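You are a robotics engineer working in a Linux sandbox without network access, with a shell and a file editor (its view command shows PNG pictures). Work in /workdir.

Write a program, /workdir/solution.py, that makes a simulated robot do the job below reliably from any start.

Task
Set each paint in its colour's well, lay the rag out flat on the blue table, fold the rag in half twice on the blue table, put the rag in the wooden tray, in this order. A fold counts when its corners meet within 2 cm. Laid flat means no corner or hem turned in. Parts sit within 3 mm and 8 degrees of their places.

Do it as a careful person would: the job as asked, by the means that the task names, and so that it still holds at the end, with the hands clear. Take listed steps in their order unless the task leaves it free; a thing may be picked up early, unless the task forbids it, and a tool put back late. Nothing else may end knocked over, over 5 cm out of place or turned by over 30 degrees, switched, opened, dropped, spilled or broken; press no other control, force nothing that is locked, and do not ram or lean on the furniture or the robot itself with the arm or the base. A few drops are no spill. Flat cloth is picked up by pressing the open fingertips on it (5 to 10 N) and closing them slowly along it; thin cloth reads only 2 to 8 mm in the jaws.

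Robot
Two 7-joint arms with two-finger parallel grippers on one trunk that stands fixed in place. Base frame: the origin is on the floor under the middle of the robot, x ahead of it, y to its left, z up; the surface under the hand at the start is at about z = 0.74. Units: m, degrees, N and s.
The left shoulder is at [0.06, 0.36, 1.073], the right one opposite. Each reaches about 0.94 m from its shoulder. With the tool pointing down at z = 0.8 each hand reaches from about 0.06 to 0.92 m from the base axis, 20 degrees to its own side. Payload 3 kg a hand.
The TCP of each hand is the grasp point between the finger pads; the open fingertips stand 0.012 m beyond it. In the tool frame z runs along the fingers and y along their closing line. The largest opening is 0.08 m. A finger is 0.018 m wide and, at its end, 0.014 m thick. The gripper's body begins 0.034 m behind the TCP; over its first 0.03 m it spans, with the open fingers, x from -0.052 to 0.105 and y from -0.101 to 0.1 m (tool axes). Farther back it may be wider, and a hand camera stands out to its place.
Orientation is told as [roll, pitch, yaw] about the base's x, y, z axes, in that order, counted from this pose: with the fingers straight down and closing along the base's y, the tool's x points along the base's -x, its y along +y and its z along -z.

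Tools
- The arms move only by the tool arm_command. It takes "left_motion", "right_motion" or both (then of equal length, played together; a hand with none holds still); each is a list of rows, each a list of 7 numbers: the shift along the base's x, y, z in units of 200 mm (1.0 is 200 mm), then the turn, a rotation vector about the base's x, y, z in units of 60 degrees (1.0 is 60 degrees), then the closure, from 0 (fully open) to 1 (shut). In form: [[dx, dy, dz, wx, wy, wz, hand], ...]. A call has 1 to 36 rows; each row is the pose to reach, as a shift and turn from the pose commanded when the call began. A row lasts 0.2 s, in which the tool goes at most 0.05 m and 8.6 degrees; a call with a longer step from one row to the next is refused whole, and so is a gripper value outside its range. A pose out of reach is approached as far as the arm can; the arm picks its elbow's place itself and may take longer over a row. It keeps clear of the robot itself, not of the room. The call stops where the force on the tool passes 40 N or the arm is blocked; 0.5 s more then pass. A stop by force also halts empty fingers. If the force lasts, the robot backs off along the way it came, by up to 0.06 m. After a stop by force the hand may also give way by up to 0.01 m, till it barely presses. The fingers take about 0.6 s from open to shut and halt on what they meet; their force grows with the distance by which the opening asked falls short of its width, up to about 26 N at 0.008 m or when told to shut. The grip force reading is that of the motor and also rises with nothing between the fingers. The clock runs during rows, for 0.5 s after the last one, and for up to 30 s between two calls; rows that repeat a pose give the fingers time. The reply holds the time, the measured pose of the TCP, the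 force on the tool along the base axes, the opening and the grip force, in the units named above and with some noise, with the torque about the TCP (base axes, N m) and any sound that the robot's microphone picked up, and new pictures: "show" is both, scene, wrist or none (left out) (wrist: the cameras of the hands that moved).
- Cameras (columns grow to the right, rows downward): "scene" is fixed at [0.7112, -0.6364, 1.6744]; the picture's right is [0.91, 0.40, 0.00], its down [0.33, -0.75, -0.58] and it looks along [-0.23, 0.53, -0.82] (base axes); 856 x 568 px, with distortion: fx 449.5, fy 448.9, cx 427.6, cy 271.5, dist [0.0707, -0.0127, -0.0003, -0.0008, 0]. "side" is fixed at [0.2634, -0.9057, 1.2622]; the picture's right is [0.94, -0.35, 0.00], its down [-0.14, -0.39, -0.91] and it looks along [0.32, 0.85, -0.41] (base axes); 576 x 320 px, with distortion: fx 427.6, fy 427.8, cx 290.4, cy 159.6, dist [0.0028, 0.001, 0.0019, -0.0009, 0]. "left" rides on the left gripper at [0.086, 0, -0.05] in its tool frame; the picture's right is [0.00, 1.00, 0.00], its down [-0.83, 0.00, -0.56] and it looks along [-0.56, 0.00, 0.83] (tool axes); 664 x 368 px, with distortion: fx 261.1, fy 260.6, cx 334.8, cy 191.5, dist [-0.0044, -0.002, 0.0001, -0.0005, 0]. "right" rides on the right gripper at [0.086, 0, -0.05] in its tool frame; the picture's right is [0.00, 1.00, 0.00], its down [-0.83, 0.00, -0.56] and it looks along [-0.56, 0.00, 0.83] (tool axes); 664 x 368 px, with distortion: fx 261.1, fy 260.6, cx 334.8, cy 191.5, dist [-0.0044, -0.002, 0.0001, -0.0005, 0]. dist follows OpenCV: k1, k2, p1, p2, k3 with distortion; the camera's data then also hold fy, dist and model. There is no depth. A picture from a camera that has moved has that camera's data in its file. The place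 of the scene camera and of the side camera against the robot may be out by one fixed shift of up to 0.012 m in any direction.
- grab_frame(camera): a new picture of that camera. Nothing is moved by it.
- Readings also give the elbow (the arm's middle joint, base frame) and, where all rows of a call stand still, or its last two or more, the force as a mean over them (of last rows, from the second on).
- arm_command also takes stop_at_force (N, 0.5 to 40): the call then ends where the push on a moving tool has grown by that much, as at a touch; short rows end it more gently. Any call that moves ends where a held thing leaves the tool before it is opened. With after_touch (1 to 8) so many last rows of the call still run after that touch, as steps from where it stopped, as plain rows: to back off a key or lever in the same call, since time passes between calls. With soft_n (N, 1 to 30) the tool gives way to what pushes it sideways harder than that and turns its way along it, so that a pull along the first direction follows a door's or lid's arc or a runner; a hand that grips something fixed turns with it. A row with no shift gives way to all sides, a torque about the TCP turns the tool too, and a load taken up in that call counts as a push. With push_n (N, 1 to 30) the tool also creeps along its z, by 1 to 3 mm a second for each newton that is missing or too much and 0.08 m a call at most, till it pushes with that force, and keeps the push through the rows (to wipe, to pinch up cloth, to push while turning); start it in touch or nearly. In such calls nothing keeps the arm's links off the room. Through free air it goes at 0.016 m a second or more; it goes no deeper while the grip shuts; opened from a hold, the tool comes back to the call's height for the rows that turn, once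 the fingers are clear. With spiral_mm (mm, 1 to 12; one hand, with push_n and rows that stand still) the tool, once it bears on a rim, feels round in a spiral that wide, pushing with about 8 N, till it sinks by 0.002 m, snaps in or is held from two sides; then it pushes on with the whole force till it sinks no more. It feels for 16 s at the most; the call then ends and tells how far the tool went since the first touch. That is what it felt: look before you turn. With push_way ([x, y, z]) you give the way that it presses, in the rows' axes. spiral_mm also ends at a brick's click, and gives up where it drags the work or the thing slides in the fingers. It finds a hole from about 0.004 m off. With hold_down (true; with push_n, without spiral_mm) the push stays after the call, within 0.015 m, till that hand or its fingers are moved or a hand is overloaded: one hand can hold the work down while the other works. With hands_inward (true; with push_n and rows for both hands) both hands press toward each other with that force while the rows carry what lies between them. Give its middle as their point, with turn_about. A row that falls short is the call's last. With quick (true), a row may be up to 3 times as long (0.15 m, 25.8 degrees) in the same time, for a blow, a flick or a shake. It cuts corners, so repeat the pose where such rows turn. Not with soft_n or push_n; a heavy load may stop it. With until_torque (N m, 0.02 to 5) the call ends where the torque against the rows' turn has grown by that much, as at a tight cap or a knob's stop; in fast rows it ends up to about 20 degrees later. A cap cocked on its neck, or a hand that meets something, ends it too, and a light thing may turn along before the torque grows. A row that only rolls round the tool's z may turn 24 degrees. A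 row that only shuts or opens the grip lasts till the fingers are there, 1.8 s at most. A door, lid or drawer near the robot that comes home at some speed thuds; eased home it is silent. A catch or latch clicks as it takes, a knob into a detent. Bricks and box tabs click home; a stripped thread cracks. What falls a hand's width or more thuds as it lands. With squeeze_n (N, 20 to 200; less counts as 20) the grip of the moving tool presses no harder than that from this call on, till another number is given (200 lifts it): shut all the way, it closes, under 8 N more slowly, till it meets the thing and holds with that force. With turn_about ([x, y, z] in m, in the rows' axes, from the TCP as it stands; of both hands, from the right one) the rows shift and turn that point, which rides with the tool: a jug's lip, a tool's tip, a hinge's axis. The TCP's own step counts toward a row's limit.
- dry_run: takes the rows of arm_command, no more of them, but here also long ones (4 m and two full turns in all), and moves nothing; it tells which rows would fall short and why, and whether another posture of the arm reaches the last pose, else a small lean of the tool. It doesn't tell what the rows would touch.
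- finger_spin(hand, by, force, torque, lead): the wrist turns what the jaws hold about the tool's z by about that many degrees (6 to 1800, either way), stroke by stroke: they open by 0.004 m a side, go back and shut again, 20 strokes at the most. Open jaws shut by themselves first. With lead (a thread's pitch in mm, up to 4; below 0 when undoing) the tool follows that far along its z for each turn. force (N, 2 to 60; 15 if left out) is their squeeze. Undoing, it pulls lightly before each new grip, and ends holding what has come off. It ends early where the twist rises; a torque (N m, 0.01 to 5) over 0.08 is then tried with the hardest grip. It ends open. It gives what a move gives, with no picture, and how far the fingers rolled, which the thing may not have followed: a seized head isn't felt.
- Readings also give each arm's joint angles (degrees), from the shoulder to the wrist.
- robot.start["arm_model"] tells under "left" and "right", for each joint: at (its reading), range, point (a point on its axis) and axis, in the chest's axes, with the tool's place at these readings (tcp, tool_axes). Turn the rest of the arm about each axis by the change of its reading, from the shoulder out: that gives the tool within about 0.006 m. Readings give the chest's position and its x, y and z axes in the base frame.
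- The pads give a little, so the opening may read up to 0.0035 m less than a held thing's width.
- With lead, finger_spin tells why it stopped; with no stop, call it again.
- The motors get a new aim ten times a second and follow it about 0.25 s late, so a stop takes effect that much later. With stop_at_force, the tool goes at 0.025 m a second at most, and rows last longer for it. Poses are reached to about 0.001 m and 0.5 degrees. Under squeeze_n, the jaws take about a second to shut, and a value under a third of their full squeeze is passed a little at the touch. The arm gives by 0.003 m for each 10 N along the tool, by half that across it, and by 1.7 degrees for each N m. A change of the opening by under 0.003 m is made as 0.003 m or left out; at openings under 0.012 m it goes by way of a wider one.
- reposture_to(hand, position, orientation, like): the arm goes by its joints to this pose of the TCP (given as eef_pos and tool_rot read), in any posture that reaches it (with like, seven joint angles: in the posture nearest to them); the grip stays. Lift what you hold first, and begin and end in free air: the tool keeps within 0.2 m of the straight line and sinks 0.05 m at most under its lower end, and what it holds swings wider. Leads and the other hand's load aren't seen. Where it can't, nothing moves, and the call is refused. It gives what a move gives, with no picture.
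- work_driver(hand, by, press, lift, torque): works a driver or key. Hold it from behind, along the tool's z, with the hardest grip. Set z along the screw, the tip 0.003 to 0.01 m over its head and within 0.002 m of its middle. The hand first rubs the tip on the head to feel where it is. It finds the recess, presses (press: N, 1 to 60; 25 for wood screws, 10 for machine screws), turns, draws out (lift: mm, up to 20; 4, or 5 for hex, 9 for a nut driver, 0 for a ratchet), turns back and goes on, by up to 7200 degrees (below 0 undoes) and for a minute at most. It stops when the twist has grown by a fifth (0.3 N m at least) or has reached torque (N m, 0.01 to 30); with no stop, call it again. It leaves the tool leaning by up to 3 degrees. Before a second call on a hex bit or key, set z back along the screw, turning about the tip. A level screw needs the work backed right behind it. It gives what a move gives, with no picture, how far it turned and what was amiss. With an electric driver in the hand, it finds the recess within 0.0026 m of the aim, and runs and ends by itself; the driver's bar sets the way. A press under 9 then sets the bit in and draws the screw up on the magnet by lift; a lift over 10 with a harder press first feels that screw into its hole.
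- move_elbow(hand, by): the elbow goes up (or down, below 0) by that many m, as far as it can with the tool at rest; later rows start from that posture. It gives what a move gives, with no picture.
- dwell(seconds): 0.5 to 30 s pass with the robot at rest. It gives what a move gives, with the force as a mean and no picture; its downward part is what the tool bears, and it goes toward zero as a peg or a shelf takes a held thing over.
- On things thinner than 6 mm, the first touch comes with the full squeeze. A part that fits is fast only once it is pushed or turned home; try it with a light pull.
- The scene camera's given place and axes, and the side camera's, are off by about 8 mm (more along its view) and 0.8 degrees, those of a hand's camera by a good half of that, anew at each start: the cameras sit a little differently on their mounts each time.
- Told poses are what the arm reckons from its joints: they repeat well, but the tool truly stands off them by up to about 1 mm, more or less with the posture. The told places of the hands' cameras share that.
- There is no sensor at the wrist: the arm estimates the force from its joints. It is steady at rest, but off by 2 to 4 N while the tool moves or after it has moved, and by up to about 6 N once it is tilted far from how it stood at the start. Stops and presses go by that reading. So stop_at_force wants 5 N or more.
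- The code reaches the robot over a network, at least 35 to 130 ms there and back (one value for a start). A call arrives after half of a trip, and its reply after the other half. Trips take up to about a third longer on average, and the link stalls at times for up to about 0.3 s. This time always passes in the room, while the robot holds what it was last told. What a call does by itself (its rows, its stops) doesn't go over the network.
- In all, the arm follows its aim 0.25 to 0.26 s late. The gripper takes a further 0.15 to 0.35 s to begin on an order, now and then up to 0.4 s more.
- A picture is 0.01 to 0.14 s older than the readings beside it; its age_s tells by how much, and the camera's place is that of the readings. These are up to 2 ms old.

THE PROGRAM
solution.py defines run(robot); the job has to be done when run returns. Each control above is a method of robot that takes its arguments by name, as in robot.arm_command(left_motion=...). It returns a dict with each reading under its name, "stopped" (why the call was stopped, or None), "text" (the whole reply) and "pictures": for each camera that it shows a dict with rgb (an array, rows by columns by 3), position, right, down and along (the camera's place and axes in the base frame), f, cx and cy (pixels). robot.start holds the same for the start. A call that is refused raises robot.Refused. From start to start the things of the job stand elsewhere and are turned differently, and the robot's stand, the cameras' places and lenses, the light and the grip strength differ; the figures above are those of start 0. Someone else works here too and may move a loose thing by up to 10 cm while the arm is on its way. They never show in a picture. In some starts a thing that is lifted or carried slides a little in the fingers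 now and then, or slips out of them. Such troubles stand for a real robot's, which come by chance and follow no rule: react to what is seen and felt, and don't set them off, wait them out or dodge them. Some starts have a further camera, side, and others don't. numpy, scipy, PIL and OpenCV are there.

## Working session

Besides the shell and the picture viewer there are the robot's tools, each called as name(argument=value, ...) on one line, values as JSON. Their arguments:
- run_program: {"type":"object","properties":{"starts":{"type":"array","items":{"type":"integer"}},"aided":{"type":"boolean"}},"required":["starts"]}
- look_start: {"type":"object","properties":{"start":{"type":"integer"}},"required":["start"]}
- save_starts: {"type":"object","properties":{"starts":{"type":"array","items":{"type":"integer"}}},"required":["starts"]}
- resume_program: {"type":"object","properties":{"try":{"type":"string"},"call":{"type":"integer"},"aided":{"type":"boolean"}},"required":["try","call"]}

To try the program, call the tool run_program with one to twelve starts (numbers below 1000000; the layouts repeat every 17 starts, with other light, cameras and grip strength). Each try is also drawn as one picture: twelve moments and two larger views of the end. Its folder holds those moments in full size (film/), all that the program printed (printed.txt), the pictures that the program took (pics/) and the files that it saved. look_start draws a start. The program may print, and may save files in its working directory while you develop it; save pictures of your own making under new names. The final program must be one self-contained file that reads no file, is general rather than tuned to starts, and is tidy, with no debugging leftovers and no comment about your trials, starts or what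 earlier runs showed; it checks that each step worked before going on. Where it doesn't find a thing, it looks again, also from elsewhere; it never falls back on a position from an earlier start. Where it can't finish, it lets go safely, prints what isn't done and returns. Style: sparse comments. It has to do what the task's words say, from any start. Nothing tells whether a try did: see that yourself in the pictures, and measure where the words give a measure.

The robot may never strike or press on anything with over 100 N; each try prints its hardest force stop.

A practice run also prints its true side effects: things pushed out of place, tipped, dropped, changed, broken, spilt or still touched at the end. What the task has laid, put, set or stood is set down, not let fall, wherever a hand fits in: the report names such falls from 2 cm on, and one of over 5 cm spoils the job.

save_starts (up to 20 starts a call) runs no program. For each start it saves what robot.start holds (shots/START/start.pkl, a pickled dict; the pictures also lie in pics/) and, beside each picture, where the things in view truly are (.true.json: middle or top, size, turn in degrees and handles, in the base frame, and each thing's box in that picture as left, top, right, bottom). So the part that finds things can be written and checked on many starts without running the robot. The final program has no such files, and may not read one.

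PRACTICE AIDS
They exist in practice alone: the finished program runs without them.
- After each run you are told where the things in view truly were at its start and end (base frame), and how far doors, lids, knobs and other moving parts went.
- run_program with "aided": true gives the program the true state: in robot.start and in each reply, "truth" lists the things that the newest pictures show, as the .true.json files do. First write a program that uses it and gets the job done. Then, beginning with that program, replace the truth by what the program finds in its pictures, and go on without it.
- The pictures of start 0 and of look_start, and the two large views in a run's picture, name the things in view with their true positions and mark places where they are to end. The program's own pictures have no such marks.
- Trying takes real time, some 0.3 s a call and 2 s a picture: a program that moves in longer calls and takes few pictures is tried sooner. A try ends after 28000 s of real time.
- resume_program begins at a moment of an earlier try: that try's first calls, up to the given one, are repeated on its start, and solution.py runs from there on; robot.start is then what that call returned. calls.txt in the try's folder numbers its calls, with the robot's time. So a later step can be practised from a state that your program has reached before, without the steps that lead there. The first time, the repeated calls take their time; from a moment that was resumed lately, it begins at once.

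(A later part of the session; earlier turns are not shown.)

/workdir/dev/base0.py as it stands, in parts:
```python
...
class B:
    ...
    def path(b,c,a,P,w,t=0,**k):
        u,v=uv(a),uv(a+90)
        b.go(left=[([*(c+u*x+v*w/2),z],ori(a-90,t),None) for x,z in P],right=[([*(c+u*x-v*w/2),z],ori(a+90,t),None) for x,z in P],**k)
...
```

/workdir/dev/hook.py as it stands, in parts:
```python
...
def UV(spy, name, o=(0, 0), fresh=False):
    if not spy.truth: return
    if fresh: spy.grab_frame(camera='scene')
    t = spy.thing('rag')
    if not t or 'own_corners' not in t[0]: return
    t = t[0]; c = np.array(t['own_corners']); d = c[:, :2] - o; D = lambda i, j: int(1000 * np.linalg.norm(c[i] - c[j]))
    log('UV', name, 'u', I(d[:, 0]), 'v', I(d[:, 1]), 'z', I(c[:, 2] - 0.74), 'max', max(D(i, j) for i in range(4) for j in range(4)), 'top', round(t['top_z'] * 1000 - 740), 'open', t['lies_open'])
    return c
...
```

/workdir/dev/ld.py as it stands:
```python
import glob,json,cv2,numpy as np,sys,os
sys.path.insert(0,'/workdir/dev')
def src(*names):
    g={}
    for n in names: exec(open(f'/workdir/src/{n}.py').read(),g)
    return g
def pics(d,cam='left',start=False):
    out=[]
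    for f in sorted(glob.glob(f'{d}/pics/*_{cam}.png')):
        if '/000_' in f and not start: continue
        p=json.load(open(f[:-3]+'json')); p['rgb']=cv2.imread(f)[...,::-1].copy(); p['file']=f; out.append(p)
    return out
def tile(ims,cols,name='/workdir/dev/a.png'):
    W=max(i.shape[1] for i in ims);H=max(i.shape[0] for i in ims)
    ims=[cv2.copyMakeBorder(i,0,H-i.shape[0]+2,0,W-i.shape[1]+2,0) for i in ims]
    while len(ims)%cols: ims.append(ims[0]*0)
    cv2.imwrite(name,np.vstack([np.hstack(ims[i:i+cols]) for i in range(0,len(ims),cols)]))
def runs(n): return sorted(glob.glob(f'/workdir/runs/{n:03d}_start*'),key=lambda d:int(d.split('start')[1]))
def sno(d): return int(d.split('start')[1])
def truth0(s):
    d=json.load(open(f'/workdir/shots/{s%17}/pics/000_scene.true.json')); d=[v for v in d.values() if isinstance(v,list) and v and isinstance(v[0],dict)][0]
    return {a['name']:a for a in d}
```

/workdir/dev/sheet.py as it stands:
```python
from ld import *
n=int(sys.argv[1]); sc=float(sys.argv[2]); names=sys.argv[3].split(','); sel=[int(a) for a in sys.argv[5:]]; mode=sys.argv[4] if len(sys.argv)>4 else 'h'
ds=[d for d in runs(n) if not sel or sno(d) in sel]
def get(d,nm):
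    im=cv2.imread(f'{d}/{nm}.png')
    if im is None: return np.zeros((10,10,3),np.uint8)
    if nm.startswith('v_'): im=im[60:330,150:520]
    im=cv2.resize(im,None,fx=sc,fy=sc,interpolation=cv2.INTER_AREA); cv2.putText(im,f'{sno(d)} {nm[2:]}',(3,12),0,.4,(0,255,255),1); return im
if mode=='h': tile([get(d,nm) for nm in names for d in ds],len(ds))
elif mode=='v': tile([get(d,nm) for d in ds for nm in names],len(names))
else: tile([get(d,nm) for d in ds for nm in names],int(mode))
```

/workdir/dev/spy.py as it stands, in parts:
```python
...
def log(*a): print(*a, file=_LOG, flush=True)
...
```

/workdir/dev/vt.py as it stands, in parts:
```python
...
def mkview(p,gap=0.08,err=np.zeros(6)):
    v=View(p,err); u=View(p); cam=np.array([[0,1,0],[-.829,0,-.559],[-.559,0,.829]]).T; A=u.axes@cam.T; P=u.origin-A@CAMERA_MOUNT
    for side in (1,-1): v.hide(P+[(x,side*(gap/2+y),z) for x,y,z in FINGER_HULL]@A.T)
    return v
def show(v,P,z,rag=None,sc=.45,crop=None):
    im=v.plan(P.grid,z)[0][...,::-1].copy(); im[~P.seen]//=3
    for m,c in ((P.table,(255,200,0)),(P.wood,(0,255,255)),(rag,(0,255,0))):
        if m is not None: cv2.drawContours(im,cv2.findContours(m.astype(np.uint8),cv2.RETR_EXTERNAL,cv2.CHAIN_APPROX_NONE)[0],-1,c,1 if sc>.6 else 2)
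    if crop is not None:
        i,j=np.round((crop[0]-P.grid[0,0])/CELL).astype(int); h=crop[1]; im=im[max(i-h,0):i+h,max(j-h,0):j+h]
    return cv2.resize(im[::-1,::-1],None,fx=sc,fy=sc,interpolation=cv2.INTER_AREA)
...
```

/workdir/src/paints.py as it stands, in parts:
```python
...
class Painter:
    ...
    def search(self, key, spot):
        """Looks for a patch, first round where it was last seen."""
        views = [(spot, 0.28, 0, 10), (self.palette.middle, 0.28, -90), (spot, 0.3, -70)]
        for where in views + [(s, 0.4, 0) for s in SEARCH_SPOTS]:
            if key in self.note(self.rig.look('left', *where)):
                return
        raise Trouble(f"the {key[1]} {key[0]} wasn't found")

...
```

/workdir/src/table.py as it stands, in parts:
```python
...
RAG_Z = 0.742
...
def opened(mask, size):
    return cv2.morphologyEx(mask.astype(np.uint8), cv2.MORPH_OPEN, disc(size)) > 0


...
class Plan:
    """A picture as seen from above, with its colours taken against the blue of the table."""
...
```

run_program(starts=[6,23,1,0,13,9,5,14,2,8,16,4], aided=true)

```text
start 6: the program ran to its end; ended at 409 s after 229 calls; force stops 0; side effects: none; picture: runs/055_start6/film.png
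truly, at the start (base frame, m): enamel palette middle [0.499, 0.372, 0.745], turned 59.0 degrees; paint pan middle [0.314, 0.455, 0.751], turned -86.0 degrees; paint pan middle [0.321, 0.362, 0.751], turned -81.0 degrees; paint pan middle [0.307, 0.547, 0.751], turned -91.0 degrees; paint pan middle [0.31, 0.501, 0.751], turned -81.0 degrees; paint pan middle [0.317, 0.408, 0.751], turned -91.0 degrees; rag middle [0.467, 0.144, 0.75], its own corners [[0.326, 0.244, 0.741], [0.329, 0.07, 0.744], [0.614, 0.023, 0.741], [0.604, 0.235, 0.741]], 59% lying open; blue table top [0.595, 0.14, 0.74], turned 90.0 degrees; cloth tray top [0.512, -0.154, 0.745], turned -74.0 degrees; wooden tray middle [0.512, -0.154, 0.755], turned -74.0 degrees; grey paint tray middle [0.314, 0.455, 0.745], turned -86.0 degrees
truly, at the end (base frame, m): enamel palette middle [0.499, 0.372, 0.745], turned 59.0 degrees; paint pan middle [0.314, 0.455, 0.751], turned -86.0 degrees; paint pan middle [0.321, 0.362, 0.751], turned -81.0 degrees; paint pan middle [0.307, 0.547, 0.751], turned -91.0 degrees; paint pan middle [0.31, 0.501, 0.751], turned -81.0 degrees; paint pan middle [0.317, 0.408, 0.751], turned -91.0 degrees; rag middle [0.515, -0.16, 0.754], its own corners [[0.478, -0.255, 0.77], [0.477, -0.252, 0.771], [0.471, -0.249, 0.78], [0.482, -0.248, 0.746]], 25% lying open; blue table top [0.595, 0.14, 0.74], turned 90.0 degrees; cloth tray top [0.512, -0.155, 0.745], turned -74.0 degrees; grey paint tray middle [0.314, 0.455, 0.745], turned -86.0 degrees; wooden tray middle [0.512, -0.155, 0.755], turned -74.0 degrees

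start 23: the program ran to its end; ended at 268 s after 146 calls; force stops 0; side effects: cloth tray was pushed out of place; picture: runs/055_start23/film.png
truly, at the start (base frame, m): enamel palette middle [0.499, 0.372, 0.745], turned 59.0 degrees; paint pan middle [0.314, 0.455, 0.751], turned -86.0 degrees; paint pan middle [0.32, 0.362, 0.751], turned -81.0 degrees; paint pan middle [0.307, 0.548, 0.751], turned -91.0 degrees; paint pan middle [0.31, 0.501, 0.751], turned -81.0 degrees; paint pan middle [0.317, 0.409, 0.751], turned -91.0 degrees; rag middle [0.467, 0.144, 0.75], its own corners [[0.325, 0.244, 0.741], [0.329, 0.07, 0.744], [0.614, 0.023, 0.741], [0.604, 0.236, 0.741]], 59% lying open; blue table top [0.595, 0.14, 0.74], turned 90.0 degrees; cloth tray top [0.512, -0.154, 0.745], turned -74.0 degrees; wooden tray middle [0.512, -0.154, 0.755], turned -74.0 degrees; grey paint tray middle [0.314, 0.455, 0.745], turned -86.0 degrees
truly, at the end (base frame, m): enamel palette middle [0.499, 0.372, 0.745], turned 59.0 degrees; paint pan middle [0.314, 0.455, 0.751], turned -86.0 degrees; paint pan middle [0.32, 0.362, 0.751], turned -81.0 degrees; paint pan middle [0.307, 0.548, 0.751], turned -91.0 degrees; paint pan middle [0.31, 0.501, 0.751], turned -81.0 degrees; paint pan middle [0.317, 0.409, 0.751], turned -91.0 degrees; rag middle [0.386, -0.039, 0.743], its own corners [[0.528, 0.133, 0.741], [0.216, 0.071, 0.735], [0.243, -0.195, 0.741], [0.555, -0.145, 0.741]], 88% lying open; blue table top [0.595, 0.14, 0.74], turned 90.0 degrees; cloth tray top [0.495, -0.415, 0.745], turned -90.0 degrees; wooden tray middle [0.495, -0.415, 0.755], turned -90.0 degrees

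start 1: the program ran to its end; ended at 423 s after 219 calls; force stops 1, the hardest at 40 N; side effects: none; picture: runs/055_start1/film.png
truly, at the start (base frame, m): enamel palette middle [0.578, 0.441, 0.745], turned -78.0 degrees; paint pan middle [0.404, 0.49, 0.751], turned -69.0 degrees; paint pan middle [0.437, 0.404, 0.751], turned -64.0 degrees; paint pan middle [0.371, 0.577, 0.751], turned -74.0 degrees; paint pan middle [0.387, 0.534, 0.751], turned -64.0 degrees; paint pan middle [0.421, 0.447, 0.751], turned -74.0 degrees; rag middle [0.517, 0.194, 0.751], its own corners [[0.376, 0.294, 0.741], [0.38, 0.12, 0.744], [0.659, 0.072, 0.741], [0.654, 0.285, 0.741]], 57% lying open; blue table top [0.645, 0.19, 0.74], turned 90.0 degrees; cloth tray top [0.501, -0.035, 0.745], turned -96.0 degrees; wooden tray middle [0.501, -0.035, 0.755], turned -96.0 degrees; grey paint tray middle [0.404, 0.49, 0.745], turned -69.0 degrees
truly, at the end (base frame, m): enamel palette middle [0.578, 0.441, 0.745], turned -78.0 degrees; paint pan middle [0.404, 0.49, 0.751], turned -69.0 degrees; paint pan middle [0.437, 0.404, 0.751], turned -64.0 degrees; paint pan middle [0.371, 0.577, 0.751], turned -74.0 degrees; paint pan middle [0.387, 0.534, 0.751], turned -64.0 degrees; paint pan middle [0.421, 0.447, 0.751], turned -74.0 degrees; rag middle [0.49, -0.033, 0.751], its own corners [[0.411, -0.103, 0.766], [0.411, -0.095, 0.764], [0.41, -0.091, 0.77], [0.408, -0.098, 0.758]], 27% lying open; blue table top [0.645, 0.19, 0.74], turned 90.0 degrees; cloth tray top [0.502, -0.029, 0.745], turned -96.0 degrees; grey paint tray middle [0.404, 0.49, 0.745], turned -69.0 degrees; wooden tray middle [0.502, -0.029, 0.755], turned -96.0 degrees

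start 0: the program ran to its end; ended at 395 s after 213 calls; force stops 0; side effects: none; picture: runs/055_start0/film.png
truly, at the start (base frame, m): enamel palette middle [0.623, 0.586, 0.745], turned 150.0 degrees; paint pan middle [0.438, 0.526, 0.751], turned -86.0 degrees; paint pan middle [0.444, 0.433, 0.751], turned -81.0 degrees; paint pan middle [0.431, 0.619, 0.751], turned -91.0 degrees; paint pan middle [0.434, 0.572, 0.751], turned -81.0 degrees; paint pan middle [0.441, 0.48, 0.751], turned -91.0 degrees; rag middle [0.567, 0.194, 0.751], its own corners [[0.426, 0.294, 0.741], [0.43, 0.12, 0.744], [0.711, 0.072, 0.741], [0.704, 0.285, 0.741]], 58% lying open; blue table top [0.695, 0.19, 0.74], turned 90.0 degrees; cloth tray top [0.554, -0.078, 0.745], turned -62.0 degrees; wooden tray middle [0.554, -0.078, 0.755], turned -62.0 degrees; grey paint tray middle [0.438, 0.526, 0.745], turned -86.0 degrees
truly, at the end (base frame, m): enamel palette middle [0.623, 0.586, 0.745], turned 150.0 degrees; paint pan middle [0.438, 0.526, 0.751], turned -86.0 degrees; paint pan middle [0.444, 0.433, 0.751], turned -81.0 degrees; paint pan middle [0.431, 0.619, 0.751], turned -91.0 degrees; paint pan middle [0.434, 0.572, 0.751], turned -81.0 degrees; paint pan middle [0.441, 0.48, 0.751], turned -91.0 degrees; rag middle [0.553, -0.084, 0.75], its own corners [[0.532, -0.189, 0.751], [0.527, -0.183, 0.75], [0.518, -0.184, 0.759], [0.522, -0.194, 0.746]], 28% lying open; blue table top [0.695, 0.19, 0.74], turned 90.0 degrees; cloth tray top [0.553, -0.073, 0.745], turned -62.0 degrees; grey paint tray middle [0.438, 0.526, 0.745], turned -86.0 degrees; wooden tray middle [0.553, -0.073, 0.755], turned -62.0 degrees

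start 13: the program ran to its end; ended at 409 s after 215 calls; force stops 0; side effects: none; picture: runs/055_start13/film.png
truly, at the start (base frame, m): enamel palette middle [0.621, 0.31, 0.745], turned 88.0 degrees; paint pan middle [0.469, 0.42, 0.751], turned -76.0 degrees; paint pan middle [0.491, 0.33, 0.751], turned -71.0 degrees; paint pan middle [0.448, 0.511, 0.751], turned -81.0 degrees; paint pan middle [0.458, 0.466, 0.751], turned -71.0 degrees; paint pan middle [0.48, 0.375, 0.751], turned -81.0 degrees; rag middle [0.567, 0.094, 0.75], its own corners [[0.426, 0.194, 0.741], [0.429, 0.02, 0.744], [0.714, -0.027, 0.741], [0.704, 0.185, 0.741]], 59% lying open; blue table top [0.695, 0.09, 0.74], turned 90.0 degrees; cloth tray top [0.642, -0.185, 0.745], turned -96.0 degrees; wooden tray middle [0.642, -0.185, 0.755], turned -96.0 degrees; grey paint tray middle [0.469, 0.42, 0.745], turned -76.0 degrees
truly, at the end (base frame, m): enamel palette middle [0.621, 0.31, 0.745], turned 88.0 degrees; paint pan middle [0.469, 0.42, 0.751], turned -76.0 degrees; paint pan middle [0.491, 0.33, 0.751], turned -71.0 degrees; paint pan middle [0.448, 0.511, 0.751], turned -81.0 degrees; paint pan middle [0.458, 0.466, 0.751], turned -71.0 degrees; paint pan middle [0.48, 0.375, 0.751], turned -81.0 degrees; rag middle [0.631, -0.198, 0.75], its own corners [[0.551, -0.272, 0.751], [0.559, -0.271, 0.751], [0.553, -0.267, 0.759], [0.543, -0.271, 0.746]], 27% lying open; blue table top [0.695, 0.09, 0.74], turned 90.0 degrees; cloth tray top [0.641, -0.187, 0.745], turned -96.0 degrees; grey paint tray middle [0.469, 0.42, 0.745], turned -76.0 degrees; wooden tray middle [0.641, -0.187, 0.755], turned -96.0 degrees

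start 9: the program ran to its end; ended at 412 s after 219 calls; force stops 0; side effects: none; picture: runs/055_start9/film.png
truly, at the start (base frame, m): enamel palette middle [0.653, 0.397, 0.745], turned -96.0 degrees; paint pan middle [0.494, 0.487, 0.751], turned -103.0 degrees; paint pan middle [0.473, 0.396, 0.751], turned -98.0 degrees; paint pan middle [0.516, 0.577, 0.751], turned -108.0 degrees; paint pan middle [0.505, 0.532, 0.751], turned -98.0 degrees; paint pan middle [0.484, 0.441, 0.751], turned -108.0 degrees; rag middle [0.617, 0.144, 0.75], its own corners [[0.476, 0.244, 0.741], [0.479, 0.07, 0.744], [0.764, 0.023, 0.741], [0.754, 0.235, 0.741]], 59% lying open; blue table top [0.745, 0.14, 0.74], turned 90.0 degrees; cloth tray top [0.62, -0.118, 0.745], turned -122.0 degrees; wooden tray middle [0.62, -0.118, 0.755], turned -122.0 degrees; grey paint tray middle [0.494, 0.487, 0.745], turned -103.0 degrees
truly, at the end (base frame, m): enamel palette middle [0.653, 0.397, 0.745], turned -96.0 degrees; paint pan middle [0.494, 0.487, 0.751], turned -103.0 degrees; paint pan middle [0.473, 0.396, 0.751], turned -98.0 degrees; paint pan middle [0.516, 0.577, 0.751], turned -108.0 degrees; paint pan middle [0.505, 0.532, 0.751], turned -98.0 degrees; paint pan middle [0.484, 0.441, 0.751], turned -108.0 degrees; rag middle [0.614, -0.123, 0.751], its own corners [[0.507, -0.144, 0.748], [0.51, -0.152, 0.752], [0.512, -0.15, 0.759], [0.508, -0.136, 0.746]], 28% lying open; blue table top [0.745, 0.14, 0.74], turned 90.0 degrees; cloth tray top [0.624, -0.12, 0.745], turned -123.0 degrees; grey paint tray middle [0.494, 0.487, 0.745], turned -103.0 degrees; wooden tray middle [0.624, -0.12, 0.755], turned -123.0 degrees

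start 5: the program ran to its end; ended at 444 s after 233 calls; force stops 0; side effects: none; picture: runs/055_start5/film.png
truly, at the start (base frame, m): enamel palette middle [0.686, 0.438, 0.745], turned 100.0 degrees; paint pan middle [0.531, 0.524, 0.751], turned -98.0 degrees; paint pan middle [0.518, 0.432, 0.751], turned -93.0 degrees; paint pan middle [0.544, 0.616, 0.751], turned -103.0 degrees; paint pan middle [0.537, 0.57, 0.751], turned -93.0 degrees; paint pan middle [0.525, 0.478, 0.751], turned -103.0 degrees; rag middle [0.667, 0.194, 0.75], its own corners [[0.525, 0.294, 0.741], [0.529, 0.12, 0.744], [0.814, 0.073, 0.741], [0.804, 0.286, 0.741]], 59% lying open; blue table top [0.795, 0.19, 0.74], turned 90.0 degrees; cloth tray top [0.665, -0.062, 0.745], turned -94.0 degrees; wooden tray middle [0.665, -0.062, 0.755], turned -94.0 degrees; grey paint tray middle [0.531, 0.524, 0.745], turned -98.0 degrees
truly, at the end (base frame, m): enamel palette middle [0.686, 0.438, 0.745], turned 100.0 degrees; paint pan middle [0.531, 0.524, 0.751], turned -98.0 degrees; paint pan middle [0.518, 0.432, 0.751], turned -93.0 degrees; paint pan middle [0.544, 0.616, 0.751], turned -103.0 degrees; paint pan middle [0.537, 0.57, 0.751], turned -93.0 degrees; paint pan middle [0.525, 0.478, 0.751], turned -103.0 degrees; rag middle [0.654, -0.06, 0.753], its own corners [[0.578, -0.139, 0.75], [0.587, -0.135, 0.75], [0.581, -0.133, 0.754], [0.574, -0.135, 0.746]], 27% lying open; blue table top [0.795, 0.19, 0.74], turned 90.0 degrees; cloth tray top [0.664, -0.057, 0.745], turned -93.0 degrees; grey paint tray middle [0.531, 0.524, 0.745], turned -98.0 degrees; wooden tray middle [0.664, -0.057, 0.755], turned -93.0 degrees

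start 14: the program ran to its end; ended at 415 s after 221 calls; force stops 0; side effects: none; picture: runs/055_start14/film.png
truly, at the start (base frame, m): enamel palette middle [0.63, 0.506, 0.745], turned 105.0 degrees; paint pan middle [0.443, 0.534, 0.751], turned -98.0 degrees; paint pan middle [0.429, 0.442, 0.751], turned -93.0 degrees; paint pan middle [0.456, 0.626, 0.751], turned -103.0 degrees; paint pan middle [0.449, 0.58, 0.751], turned -93.0 degrees; paint pan middle [0.436, 0.488, 0.751], turned -103.0 degrees; rag middle [0.567, 0.245, 0.752], its own corners [[0.426, 0.344, 0.741], [0.43, 0.169, 0.744], [0.705, 0.124, 0.741], [0.703, 0.336, 0.741]], 57% lying open; blue table top [0.695, 0.24, 0.74], turned 90.0 degrees; cloth tray top [0.544, 0.02, 0.745], turned -88.0 degrees; wooden tray middle [0.544, 0.02, 0.755], turned -88.0 degrees; grey paint tray middle [0.443, 0.534, 0.745], turned -98.0 degrees
truly, at the end (base frame, m): enamel palette middle [0.63, 0.506, 0.745], turned 105.0 degrees; paint pan middle [0.443, 0.534, 0.751], turned -98.0 degrees; paint pan middle [0.429, 0.442, 0.751], turned -93.0 degrees; paint pan middle [0.456, 0.626, 0.751], turned -103.0 degrees; paint pan middle [0.449, 0.58, 0.751], turned -93.0 degrees; paint pan middle [0.436, 0.488, 0.751], turned -103.0 degrees; rag middle [0.537, 0.023, 0.75], its own corners [[0.462, -0.056, 0.747], [0.466, -0.06, 0.751], [0.465, -0.057, 0.757], [0.462, -0.05, 0.746]], 28% lying open; blue table top [0.695, 0.24, 0.74], turned 90.0 degrees; cloth tray top [0.543, 0.025, 0.745], turned -88.0 degrees; grey paint tray middle [0.443, 0.534, 0.745], turned -98.0 degrees; wooden tray middle [0.543, 0.025, 0.755], turned -88.0 degrees

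start 2: the program ran to its end; ended at 71 s after 42 calls; force stops 0; side effects: cloth tray was pushed out of place; paint cloth is still touched; picture: runs/055_start2/film.png
truly, at the start (base frame, m): enamel palette middle [0.778, 0.439, 0.745], turned 165.0 degrees; paint pan middle [0.573, 0.366, 0.751], turned -85.0 degrees; paint pan middle [0.582, 0.273, 0.751], turned -80.0 degrees; paint pan middle [0.564, 0.458, 0.751], turned -90.0 degrees; paint pan middle [0.569, 0.412, 0.751], turned -80.0 degrees; paint pan middle [0.577, 0.32, 0.751], turned -90.0 degrees; rag middle [0.717, 0.095, 0.752], its own corners [[0.575, 0.195, 0.741], [0.58, 0.019, 0.744], [0.859, -0.027, 0.741], [0.854, 0.186, 0.741]], 57% lying open; blue table top [0.845, 0.09, 0.74], turned 90.0 degrees; cloth tray top [0.777, -0.135, 0.745], turned -116.0 degrees; grey paint tray middle [0.573, 0.366, 0.745], turned -85.0 degrees; wooden tray middle [0.777, -0.135, 0.755], turned -116.0 degrees
truly, at the end (base frame, m): enamel palette middle [0.778, 0.439, 0.745], turned 165.0 degrees; paint pan middle [0.573, 0.366, 0.751], turned -85.0 degrees; paint pan middle [0.582, 0.273, 0.751], turned -80.0 degrees; paint pan middle [0.564, 0.458, 0.751], turned -90.0 degrees; paint pan middle [0.569, 0.412, 0.751], turned -80.0 degrees; paint pan middle [0.577, 0.32, 0.751], turned -90.0 degrees; rag middle [0.718, 0.095, 0.75], its own corners [[0.575, 0.195, 0.741], [0.58, 0.018, 0.744], [0.866, -0.028, 0.741], [0.854, 0.186, 0.741]], 58% lying open; blue table top [0.845, 0.09, 0.74], turned 90.0 degrees; cloth tray top [0.7, -0.464, 0.745], turned -90.0 degrees; grey paint tray middle [0.573, 0.366, 0.745], turned -85.0 degrees

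start 8: the program ran to its end; ended at 397 s after 213 calls; force stops 0; side effects: none; picture: runs/055_start8/film.png
truly, at the start (base frame, m): enamel palette middle [0.585, 0.395, 0.745], turned -96.0 degrees; paint pan middle [0.461, 0.417, 0.751], turned -96.0 degrees; paint pan middle [0.45, 0.324, 0.751], turned -91.0 degrees; paint pan middle [0.471, 0.509, 0.751], turned -101.0 degrees; paint pan middle [0.466, 0.463, 0.751], turned -91.0 degrees; paint pan middle [0.456, 0.37, 0.751], turned -101.0 degrees; rag middle [0.567, 0.145, 0.752], its own corners [[0.426, 0.244, 0.741], [0.43, 0.07, 0.744], [0.705, 0.035, 0.769], [0.703, 0.236, 0.741]], 55% lying open; blue table top [0.695, 0.14, 0.74], turned 90.0 degrees; cloth tray top [0.582, -0.078, 0.745], turned -81.0 degrees; wooden tray middle [0.582, -0.078, 0.755], turned -81.0 degrees; grey paint tray middle [0.461, 0.417, 0.745], turned -96.0 degrees
truly, at the end (base frame, m): enamel palette middle [0.585, 0.395, 0.745], turned -96.0 degrees; paint pan middle [0.461, 0.417, 0.751], turned -96.0 degrees; paint pan middle [0.45, 0.324, 0.751], turned -91.0 degrees; paint pan middle [0.471, 0.509, 0.751], turned -101.0 degrees; paint pan middle [0.466, 0.463, 0.751], turned -91.0 degrees; paint pan middle [0.456, 0.37, 0.751], turned -101.0 degrees; rag middle [0.576, -0.088, 0.75], its own corners [[0.52, -0.18, 0.756], [0.52, -0.176, 0.756], [0.516, -0.169, 0.763], [0.509, -0.174, 0.746]], 27% lying open; blue table top [0.695, 0.14, 0.74], turned 90.0 degrees; cloth tray top [0.583, -0.077, 0.745], turned -81.0 degrees; grey paint tray middle [0.461, 0.417, 0.745], turned -96.0 degrees; wooden tray middle [0.583, -0.077, 0.755], turned -81.0 degrees

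start 16: the program ran to its end; ended at 334 s after 180 calls; force stops 0; side effects: cloth tray was pushed out of place; picture: runs/055_start16/film.png
truly, at the start (base frame, m): enamel palette middle [0.633, 0.579, 0.745], turned -103.0 degrees; paint pan middle [0.483, 0.574, 0.751], turned -86.0 degrees; paint pan middle [0.49, 0.481, 0.751], turned -81.0 degrees; paint pan middle [0.476, 0.666, 0.751], turned -91.0 degrees; paint pan middle [0.479, 0.62, 0.751], turned -81.0 degrees; paint pan middle [0.486, 0.527, 0.751], turned -91.0 degrees; rag middle [0.616, 0.246, 0.754], its own corners [[0.476, 0.337, 0.741], [0.481, 0.172, 0.746], [0.752, 0.115, 0.741], [0.751, 0.337, 0.741]], 57% lying open; blue table top [0.745, 0.24, 0.74], turned 90.0 degrees; cloth tray top [0.59, 0.034, 0.745], turned -67.0 degrees; wooden tray middle [0.59, 0.034, 0.755], turned -67.0 degrees; grey paint tray middle [0.483, 0.574, 0.745], turned -86.0 degrees
truly, at the end (base frame, m): enamel palette middle [0.633, 0.579, 0.745], turned -103.0 degrees; paint pan middle [0.483, 0.574, 0.751], turned -86.0 degrees; paint pan middle [0.49, 0.481, 0.751], turned -81.0 degrees; paint pan middle [0.476, 0.666, 0.751], turned -91.0 degrees; paint pan middle [0.479, 0.62, 0.751], turned -81.0 degrees; paint pan middle [0.486, 0.527, 0.751], turned -91.0 degrees; rag middle [0.562, 0.017, 0.745], its own corners [[0.689, -0.062, 0.749], [0.57, -0.048, 0.745], [0.556, -0.058, 0.752], [0.686, -0.066, 0.743]], 36% lying open; blue table top [0.745, 0.24, 0.74], turned 90.0 degrees; cloth tray top [0.608, -0.323, 0.745], turned -90.0 degrees; wooden tray middle [0.608, -0.323, 0.755], turned -90.0 degrees; grey paint tray middle [0.483, 0.574, 0.745], turned -86.0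 degrees

start 4: the program ran to its end; ended at 436 s after 223 calls; force stops 0; side effects: none; picture: runs/055_start4/film.png
truly, at the start (base frame, m): enamel palette middle [0.721, 0.623, 0.745], turned 96.0 degrees; paint pan middle [0.531, 0.595, 0.751], turned -88.0 degrees; paint pan middle [0.535, 0.502, 0.751], turned -83.0 degrees; paint pan middle [0.527, 0.688, 0.751], turned -93.0 degrees; paint pan middle [0.529, 0.641, 0.751], turned -83.0 degrees; paint pan middle [0.533, 0.548, 0.751], turned -93.0 degrees; rag middle [0.667, 0.294, 0.75], its own corners [[0.526, 0.394, 0.741], [0.529, 0.22, 0.744], [0.814, 0.173, 0.741], [0.804, 0.385, 0.741]], 59% lying open; blue table top [0.795, 0.29, 0.74], turned 90.0 degrees; cloth tray top [0.633, 0.043, 0.745], turned -120.0 degrees; wooden tray middle [0.633, 0.043, 0.755], turned -120.0 degrees; grey paint tray middle [0.531, 0.595, 0.745], turned -88.0 degrees
truly, at the end (base frame, m): enamel palette middle [0.721, 0.623, 0.745], turned 96.0 degrees; paint pan middle [0.531, 0.595, 0.751], turned -88.0 degrees; paint pan middle [0.535, 0.502, 0.751], turned -83.0 degrees; paint pan middle [0.527, 0.688, 0.751], turned -93.0 degrees; paint pan middle [0.529, 0.641, 0.751], turned -83.0 degrees; paint pan middle [0.533, 0.548, 0.751], turned -93.0 degrees; rag middle [0.621, 0.034, 0.753], its own corners [[0.517, 0.007, 0.75], [0.523, -0.01, 0.748], [0.527, -0.012, 0.749], [0.519, 0.017, 0.746]], 28% lying open; blue table top [0.795, 0.29, 0.74], turned 90.0 degrees; cloth tray top [0.636, 0.04, 0.745], turned -120.0 degrees; wooden tray middle [0.636, 0.04, 0.755], turned -120.0 degrees; grey paint tray middle [0.531, 0.595, 0.745], turned -88.0 degrees
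```

```bash
cd /workdir && cat > dev/sm.sh <<'E'
#!/bin/bash
# sm.sh run regex [starts regex]
for d in $(ls -d /workdir/runs/$(printf %03d $1)_start* | sort -t t -k3 -n | grep -E "start(${3:-.*})\$"); do echo "== ${d##*start} $(grep -h '^VAR' $d/log.txt | sed 's/VAR//' | tr '\n' '|' | cut -c1-80)"; grep -E "^($2)|STOP.*block|TEXT.*reach.*\(row|^TROUBLE|STOP.*40 N|^[A-Za-z]*Error" $d/log.txt | sed -E 's/^(UV|N) //; s/  */ /g; s/\[ /[/g; s/ open [0-9.]+//; s/ hand out of reach, approached as far as the arm can://; s/0\.0([0-9]{3})/\1/g; s/stopped in //; s/the force on the tool passed its limit at //; s/\(the readings.*stop\)//; s/; the commanded.*//' | cut -c1-130; done
E
chmod +x dev/sm.sh; dev/sm.sh 55 'N table|N shut|N (first|second)_fold|N in_tray|UV (first_fold2|second_fold3|tray2)'
```

```text
== 0  0.04|
table 345 lane 0 [0 0]
shut_first_fold1 45 019 019
first_fold2 u [284 289 296 296] v [161 -155 -158 160] z [13 7 1 1] max 319 top 16
first_fold False
shut_second_fold1 45 029 026
second_fold3 u [298 294 293 296] v [-81 -80 -87 -92] z [5 6 15 1] max 15 top 34
second_fold False
shut_take_square1 45 797 045
in_tray True
in_tray False
tray2 u [-19 -24 -33 -29] v [-116 -110 -111 -121] z [11 10 19 6] max 16 top 37
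== 1  0.04|
table 296 lane 0 [1 3]
 STOP row 1 (right hand): 40 N 
shut_first_fold1 45 019 019
first_fold2 u [286 293 295 294] v [168 -149 -150 165] z [11 3 1 1] max 318 top 17
first_fold True
shut_second_fold1 45 029 027
second_fold3 u [299 294 292 295] v [-81 -82 -84 -88] z [8 8 13 1] max 13 top 34
second_fold True
shut_take_square1 42 796 0.005
in_tray True
in_tray True
tray2 u [-87 -87 -88 -90] v [-79 -71 -67 -74] z [26 24 30 18] max 14 top 41
== 2  0.03|
table 495 lane -26 [0 4]
TROUBLE the fingertips met something above the table
== 4  0.04|
table 446 lane 64 [1 -6]
shut_first_fold1 45 021 018
first_fold2 u [257 263 255 263] v [218 -99 -108 211] z [10 1 1 1] max 326 top 17
first_fold True
shut_second_fold1 45 026 026
second_fold3 u [258 274 275 250] v [-24 -14 -9 -29] z [7 6 9 1] max 33 top 32
second_fold True
shut_take_square1 45 798 044
in_tray True
in_tray True
tray2 u [-118 -112 -108 -116] v [-27 -44 -46 -17] z [10 8 9 6] max 30 top 35
== 5  0.03|
table 446 lane 0 [1 3]
shut_first_fold1 45 019 019
first_fold2 u [256 257 259 261] v [154 -162 -168 152] z [3 3 1 1] max 322 top 17
first_fold True
shut_second_fold1 45 029 026
second_fold3 u [256 256 256 253] v [-83 -78 -81 -87] z [2 5 12 1] max 12 top 34
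second_fold True
shut_take_square1 45 798 045
in_tray True
in_tray True
tray2 u [-85 -76 -82 -89] v [-86 -82 -80 -82] z [10 10 14 6] max 13 top 36
== 6  0.04|
table 244 lane 0 [-1 -2]
shut_first_fold1 32 093 016
first_fold2 u [278 295 298 297] v [163 -147 -152 166] z [19 5 1 1] max 318 top 19
first_fold False
shut_second_fold1 32 026 026
second_fold3 u [298 298 294 300] v [-75 -74 -79 -87] z [13 16 22 1] max 23 top 35
second_fold True
shut_take_square1 32 797 045
in_tray True
in_tray False
tray2 u [-38 -39 -45 -34] v [-98 -95 -92 -91] z [30 31 40 6] max 35 top 46
== 8  0.04|
table 344 lane 0 [-1 3]
shut_first_fold1 45 019 019
first_fold2 u [288 294 297 296] v [161 -155 -154 159] z [11 3 1 1] max 316 top 17
first_fold True
shut_second_fold1 45 027 025
second_fold3 u [299 297 291 296] v [-79 -79 -81 -86] z [9 10 15 1] max 15 top 35
second_fold True
shut_take_square1 45 798 048
in_tray True
in_tray True
tray2 u [-61 -61 -65 -72] v [-102 -98 -91 -96] z [16 16 23 6] max 19 top 42
== 9  0.04|
table 396 lane 0 [1 -5]
shut_first_fold1 45 0.002 0.002
first_fold2 u [289 298 294 294] v [167 -152 -158 161] z [4 2 1 1] max 325 top 17
first_fold True
shut_second_fold1 45 029 026
second_fold3 u [299 308 306 293] v [-76 -70 -67 -80] z [4 7 15 1] max 23 top 31
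second_fold True
shut_take_square1 45 801 044
in_tray True
in_tray False
tray2 u [-118 -115 -113 -117] v [-21 -29 -27 -13] z [8 12 19 6] max 19 top 38
== 13  0.03|
table 346 lane -35 [1 -5]
shut_first_fold1 45 021 021
first_fold2 u [285 291 297 294] v [127 -187 -190 126] z [14 6 1 1] max 317 top 17
first_fold True
shut_second_fold1 45 029 027
second_fold3 u [297 298 295 294] v [-107 -99 -105 -115] z [9 8 15 1] max 17 top 38
second_fold False
shut_take_square1 45 0.08 046
in_tray True
in_tray True
tray2 u [-86 -78 -84 -94] v [-83 -82 -78 -82] z [11 11 19 6] max 16 top 41
== 14  0.04|
table 345 lane 22 [0 2]
shut_first_fold1 45 019 019
first_fold2 u [292 298 295 295] v [188 -132 -136 183] z [2 2 1 1] max 324 top 17
first_fold True
shut_second_fold1 45 029 026
second_fold3 u [297 307 306 292] v [-59 -56 -54 -63] z [4 7 12 1] max 19 top 33
second_fold True
shut_take_square1 45 797 045
in_tray True
in_tray False
tray2 u [-80 -76 -77 -80] v [-83 -87 -84 -77] z [7 11 17 6] max 13 top 38
== 16  0.03|
table 396 lane 16 [1 -4]
shut_first_fold1 45 0.002 0.002
first_fold2 u [289 293 292 294] v [177 -141 -144 173] z [10 2 1 3] max 321 top 17
first_fold True
shut_second_fold1 45 029 027
 TEXT right row 4 (row 4: joint 5, 6 at its end (1 is at the shoulder); short by 0.012 m and 2.0 degrees)
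 TEXT right row 1 (row 1: joint 5, 6 at its end (1 is at the shoulder); short by 0.009 m and 2.0 degrees)
 TEXT right row 2 (row 2: joint 5, 6 at its end (1 is at the shoulder); short by 0.011 m and 1.0 degrees)
 TEXT right row 1 (row 1: joint 5, 6 at its end (1 is at the shoulder); short by 0.01 m and 0.0 degrees)
 TEXT right row 2 (row 2: joint 5, 6 at its end (1 is at the shoulder); short by 0.033 m and 3.0 degrees)
second_fold3 u [293 174 160 290] v [-62 -48 -58 -66] z [9 5 12 3] max 133 top 43
second_fold False
 TEXT right row 1 (row 1: joint 5, 6 at its end (1 is at the shoulder); short by 0.017 m and 6.0 degrees)
 TEXT right row 1 (row 1: joint 5, 6 at its end (1 is at the shoulder); short by 0.021 m and 6.0 degrees)
 TEXT right row 1 (row 1: joint 5, 6 at its end (1 is at the shoulder); short by 0.02 m and 5.0 degrees)
 TEXT right row 1 (row 1: joint 5, 6 at its end (1 is at the shoulder); short by 0.019 m and 5.0 degrees)
TROUBLE the fingertips met something above the table
== 23  0.03|
table 246 lane 0 [1 5]
shut_first_fold1 None 0.067 657
first_fold False
TROUBLE the hands can't get under the table's edge
```

```bash
cd /workdir && dev/sm.sh 55 '(SEE|UV) (lay_flat4|first_fold1|second_fold[123])|UV shut_(first|second)' '4|9|0' | sed 's/ angle.*//' ; tail -22 runs/055_start2/log.txt | cut -c1-170
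```

```text
== 0  0.04|
SEE lay_flat4 u [43 36 353 361] v [166 -153 -159 159] size [328 325]
lay_flat4 u [43 37 354 362] v [166 -153 -160 158] z [1 4 1 1] max 450 top 7
SEE first_fold1 u [1 1 295 296] v [162 -157 -157 161] size [304 325]
first_fold1 u [-18 -22 296 297] v [160 -157 -158 161] z [-10 3 1 1] max 450 top 7
shut_first_fold1 u [-13 -5 296 297] v [156 -153 -158 161] z [21 30 1 1] max 440 top 30
SEE second_fold1 u [22 34 351 348] v [77 -82 -78 80] size [330 173]
second_fold1 u [352 37 34 351] v [-67 -74 -82 -79] z [12 6 1 1] max 318 top 16
SEE second_fold2 u [0 0 299 302] v [80 -86 -91 69] size [306 173]
second_fold2 u [301 -16 -18 300] v [-79 -75 -83 -91] z [13 0 -5 1] max 319 top 16
shut_second_fold1 u [301 -4 -5 300] v [-79 -70 -78 -91] z [13 29 29 1] max 306 top 31
SEE second_fold3 u [141 136 294 300] v [80 -98 -91 67] size [164 179]
second_fold3 u [298 294 293 296] v [-81 -80 -87 -92] z [5 6 15 1] max 15 top 34
== 4  0.04|
SEE lay_flat4 u [46 40 358 364] v [227 -94 -104 219] size [331 329]
lay_flat4 u [45 38 356 364] v [227 -93 -103 218] z [1 4 1 1] max 453 top 6
SEE first_fold1 u [1 3 295 296] v [222 -101 -104 219] size [305 329]
first_fold1 u [-19 -26 293 296] v [221 -98 -103 218] z [-13 -2 1 1] max 451 top 6
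shut_first_fold1 u [-13 -11 293 295] v [216 -86 -103 218] z [22 39 1 1] max 442 top 39
SEE second_fold1 u [25 34 365 352] v [143 -11 -4 152] size [336 167]
second_fold1 u [359 42 31 352] v [-2 -18 -10 -9] z [10 1 1 1] max 328 top 17
SEE second_fold2 u [1 2 312 303] v [142 -23 -12 143] size [310 168]
second_fold2 u [306 -13 -22 299] v [-10 -18 -10 -17] z [10 1 -4 1] max 328 top 17
shut_second_fold1 u [306 -2 -5 299] v [-10 -13 -6 -17] z [10 30 32 1] max 311 top 36
SEE second_fold3 u [116 106 276 279] v [143 -25 -15 148] size [175 176]
second_fold3 u [258 274 275 250] v [-24 -14 -9 -29] z [7 6 9 1] max 33 top 32
== 9  0.04|
SEE lay_flat4 u [46 38 354 362] v [167 -153 -161 160] size [328 326]
lay_flat4 u [45 38 355 362] v [168 -152 -160 161] z [1 4 1 1] max 451 top 7
SEE first_fold1 u [2 2 296 295] v [162 -158 -157 162] size [303 327]
first_fold1 u [-21 -22 295 295] v [162 -157 -157 164] z [-8 2 1 1] max 451 top 7
shut_first_fold1 u [-6 -8 295 295] v [162 -150 -157 164] z [28 33 1 1] max 439 top 33
SEE second_fold1 u [25 36 360 347] v [77 -79 -67 86] size [333 168]
second_fold1 u [359 41 35 354] v [-66 -82 -78 -71] z [4 2 1 1] max 324 top 17
SEE second_fold2 u [-1 1 308 297] v [79 -85 -74 80] size [308 168]
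second_fold2 u [307 -14 -19 301] v [-72 -82 -79 -77] z [4 1 -4 1] max 326 top 17
shut_second_fold1 u [307 -3 -5 301] v [-72 -79 -77 -77] z [4 28 28 1] max 312 top 33
SEE second_fold3 u [149 144 310 317] v [79 -88 -73 86] size [174 177]
second_fold3 u [299 308 306 293] v [-76 -70 -67 -80] z [4 7 15 1] max 23 top 31
>> look from draw_near
#35 t=57.0 (2s) 9 
    r [0.4499, -0.4198, 0.9993] [-0.1, -0.1, 59.9] F=[-1.0, 0.7, -2.1] gap=0.0799 gf=0.0 q=[-5, -21, -4, 152, -2, 49, -67]
#36 t=59.7 (2s) 10 
    l [0.6411, 0.1145, 1.1144] [-2.3, 29.3, -1.2] F=[-2.2, -0.1, -1.1] gap=0.0799 gf=0.1 q=[12, 37, 11, 57, 6, 113, 23]
#37 pic left
SEE draw_near1 u [ 79  83 369 358] v [207  17 -28 186] size [314 221] angle -3.8 area 0.556
UV draw_near1 u [ 80  85 371 359] v [195  18 -28 186] z [1 4 1 1] max 366 top 42 open 0.58
#38 t=62.7 (2s) 10 
    l [0.4497, 0.4205, 0.9999] [-0.1, 0.1, -60.4] F=[-3.7, -0.2, 2.2] gap=0.0799 gf=0.0 q=[-2, -21, -7, 152, -3, 49, -67]
#39 t=66.4 (3s) 16 
    r [0.828, -0.0109, 0.7856] [-31.2, -16.4, 89.2] F=[-0.5, 0.3, -2.1] gap=0.0 gf=23.1 q=[20, 68, 4, 67, -13, 10, -52]
#40 t=68.4 (5s) 1 stop_at_force=6
    r [0.8274, -0.0107, 0.7607] [-31.1, -16.4, 89.2] F=[0.9, 0.9, 1.1] gap=0.0 gf=22.6 q=[21, 71, 4, 64, -13, 10, -52]
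    STOP stopped in row 1 (right hand): the force on the tool changed by as much as was asked; the commanded pose now lies on the row's line, as far along as the tool got
#41 t=69.4 (2s) 1 stop_at_force=6
    r [0.8275, -0.0105, 0.7606] [-31.1, -16.4, 89.2] F=[-0.5, 2.1, 2.3] gap=0.0 gf=22.3 q=[21, 71, 4, 64, -13, 10, -52]
    STOP stopped in row 1 (right hand): the force on the tool changed by as much as was asked; the commanded pose now lies on the row's line, as far along as the tool got
#42 t=70.5 (3s) 1 stop_at_force=6
    r [0.8274, -0.0106, 0.7605] [-31.1, -16.4, 89.1] F=[-0.1, 0.6, 3.1] gap=0.0 gf=23.0 q=[21, 71, 4, 64, -13, 10, -52]
    STOP stopped in row 1 (right hand): the force on the tool changed by as much as was asked; the commanded pose now lies on the row's line, as far along as the tool got
TROUBLE the fingertips met something above the table
```

```bash
cd /workdir/dev && python sheet.py 55 0.5 t_lay_flat1,t_lay_flat4,t_first_fold2,t_second_fold2,t_second_fold3,t_take_square2,t_tray2 v 0 9 4 6 13
```

```text
(no output)
```

View /workdir/dev/a.png

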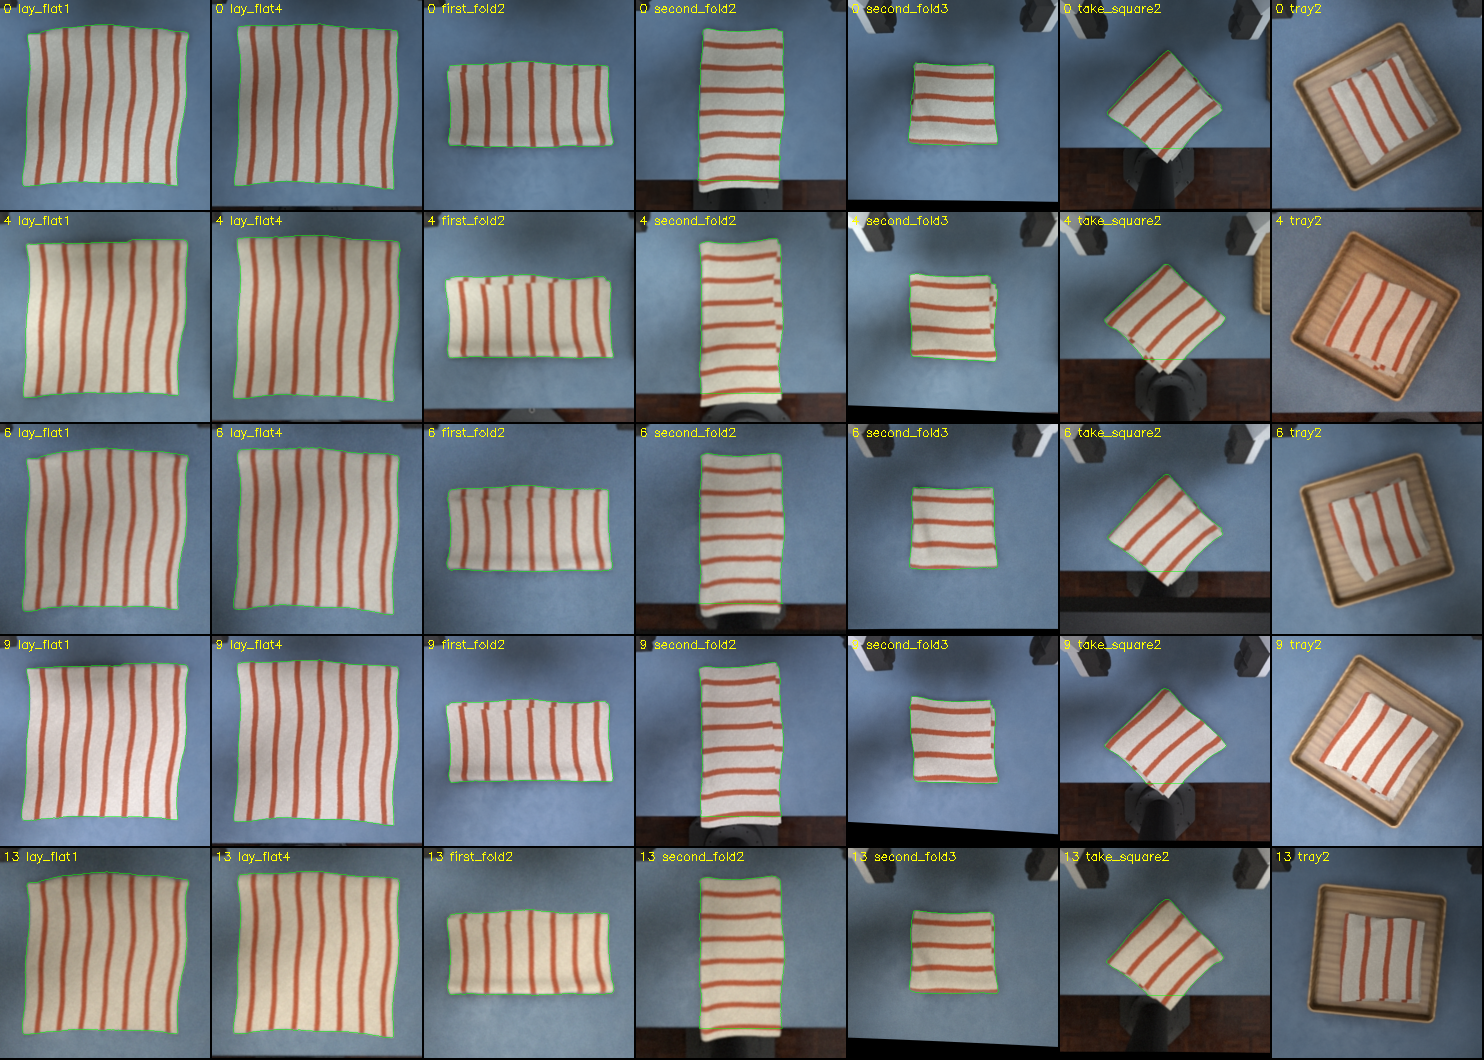

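```bash
cd /workdir/dev && cat >> vt.py <<'E'
import re
def calib(d):
    l=[l for l in open(d+'/log.txt') if l.startswith('calib')][-1]; return np.array(re.search(r'\[(.*)\]',l)[1].split(),float)
def allpics(d):
    """[(call number, camera, picture)] in order"""
    L=[(int(l.split()[0][1:]),l.split()[2]) for l in open(d+'/log.txt') if re.match(r'#\d+ pic',l)]
    F=sorted(f for f in glob.glob(d+'/pics/*.png') if '/000_' not in f); F.sort(key=lambda f:int(os.path.basename(f).split('_')[0])); assert len(F)==len(L),(len(F),len(L))
    return [(n,c,f) for (n,c),f in zip(L,F)]
def load(f): p=json.load(open(f[:-3]+'json')); p['rgb']=cv2.imread(f)[...,::-1].copy(); return p
def rag_truth(d,n):
    t=[t for t in json.load(open(f'{d}/truth_{n}.json')) if t['name']=='rag']; return np.array(t[0]['own_corners']) if t else None
E
cat > vt3.py <<'E'
from vt import *
ims=[]
for d in runs(int(sys.argv[1])):
    if sno(d) not in [int(a) for a in sys.argv[2:]]: continue
    A=allpics(d); err=calib(d); txt=open(d+'/log.txt').read()
    for m in re.finditer(r'#(\d+) pic left\n#\d+ t=.*\n    l .*\n    r .*\n(?:    TEXT.*\n)*#\d+ pic left',txt):
        n=int(m[1]); f=[a[2] for a in A if a[0]==n][0]; p=load(f)
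        if p['position'][2]>0.9 or 'pic' in txt[m.start()-12:m.start()]: continue
        v=mkview(p,0.003,err); P=Plan(v,RAG_Z); c=rag_truth(d,n); print(sno(d),n,np.round(c*1000).astype(int).tolist(),np.round(p['position'],3))
        ctr=np.array([c[3,0],p['position'][1]-0.09]); ims.append(show(v,P,RAG_Z,opened(P.pale,5),1.2,(ctr,100))); ims.append(cv2.resize(p['rgb'][...,::-1],None,fx=.6,fy=.6,interpolation=cv2.INTER_AREA))
tile(ims,4)
E
python vt3.py 55 4 9 0
```

```text
0 114 [[587, 162, 816], [591, -151, 816], [640, -158, 741], [640, 160, 741]] [0.614 0.21  0.854]
0 154 [[642, -79, 753], [602, -76, 815], [602, -84, 818], [641, -91, 741]] [0.611 0.141 0.839]
4 124 [[646, 219, 817], [656, -86, 827], [699, -108, 741], [708, 211, 741]] [0.673 0.268 0.854]
4 164 [[703, -23, 750], [665, -5, 814], [668, 2, 820], [696, -29, 741]] [0.676 0.221 0.839]
9 120 [[640, 166, 816], [645, -146, 820], [688, -158, 741], [688, 161, 741]] [0.664 0.212 0.854]
9 160 [[695, -76, 744], [658, -68, 813], [658, -66, 816], [689, -80, 741]] [0.669 0.158 0.839]
```

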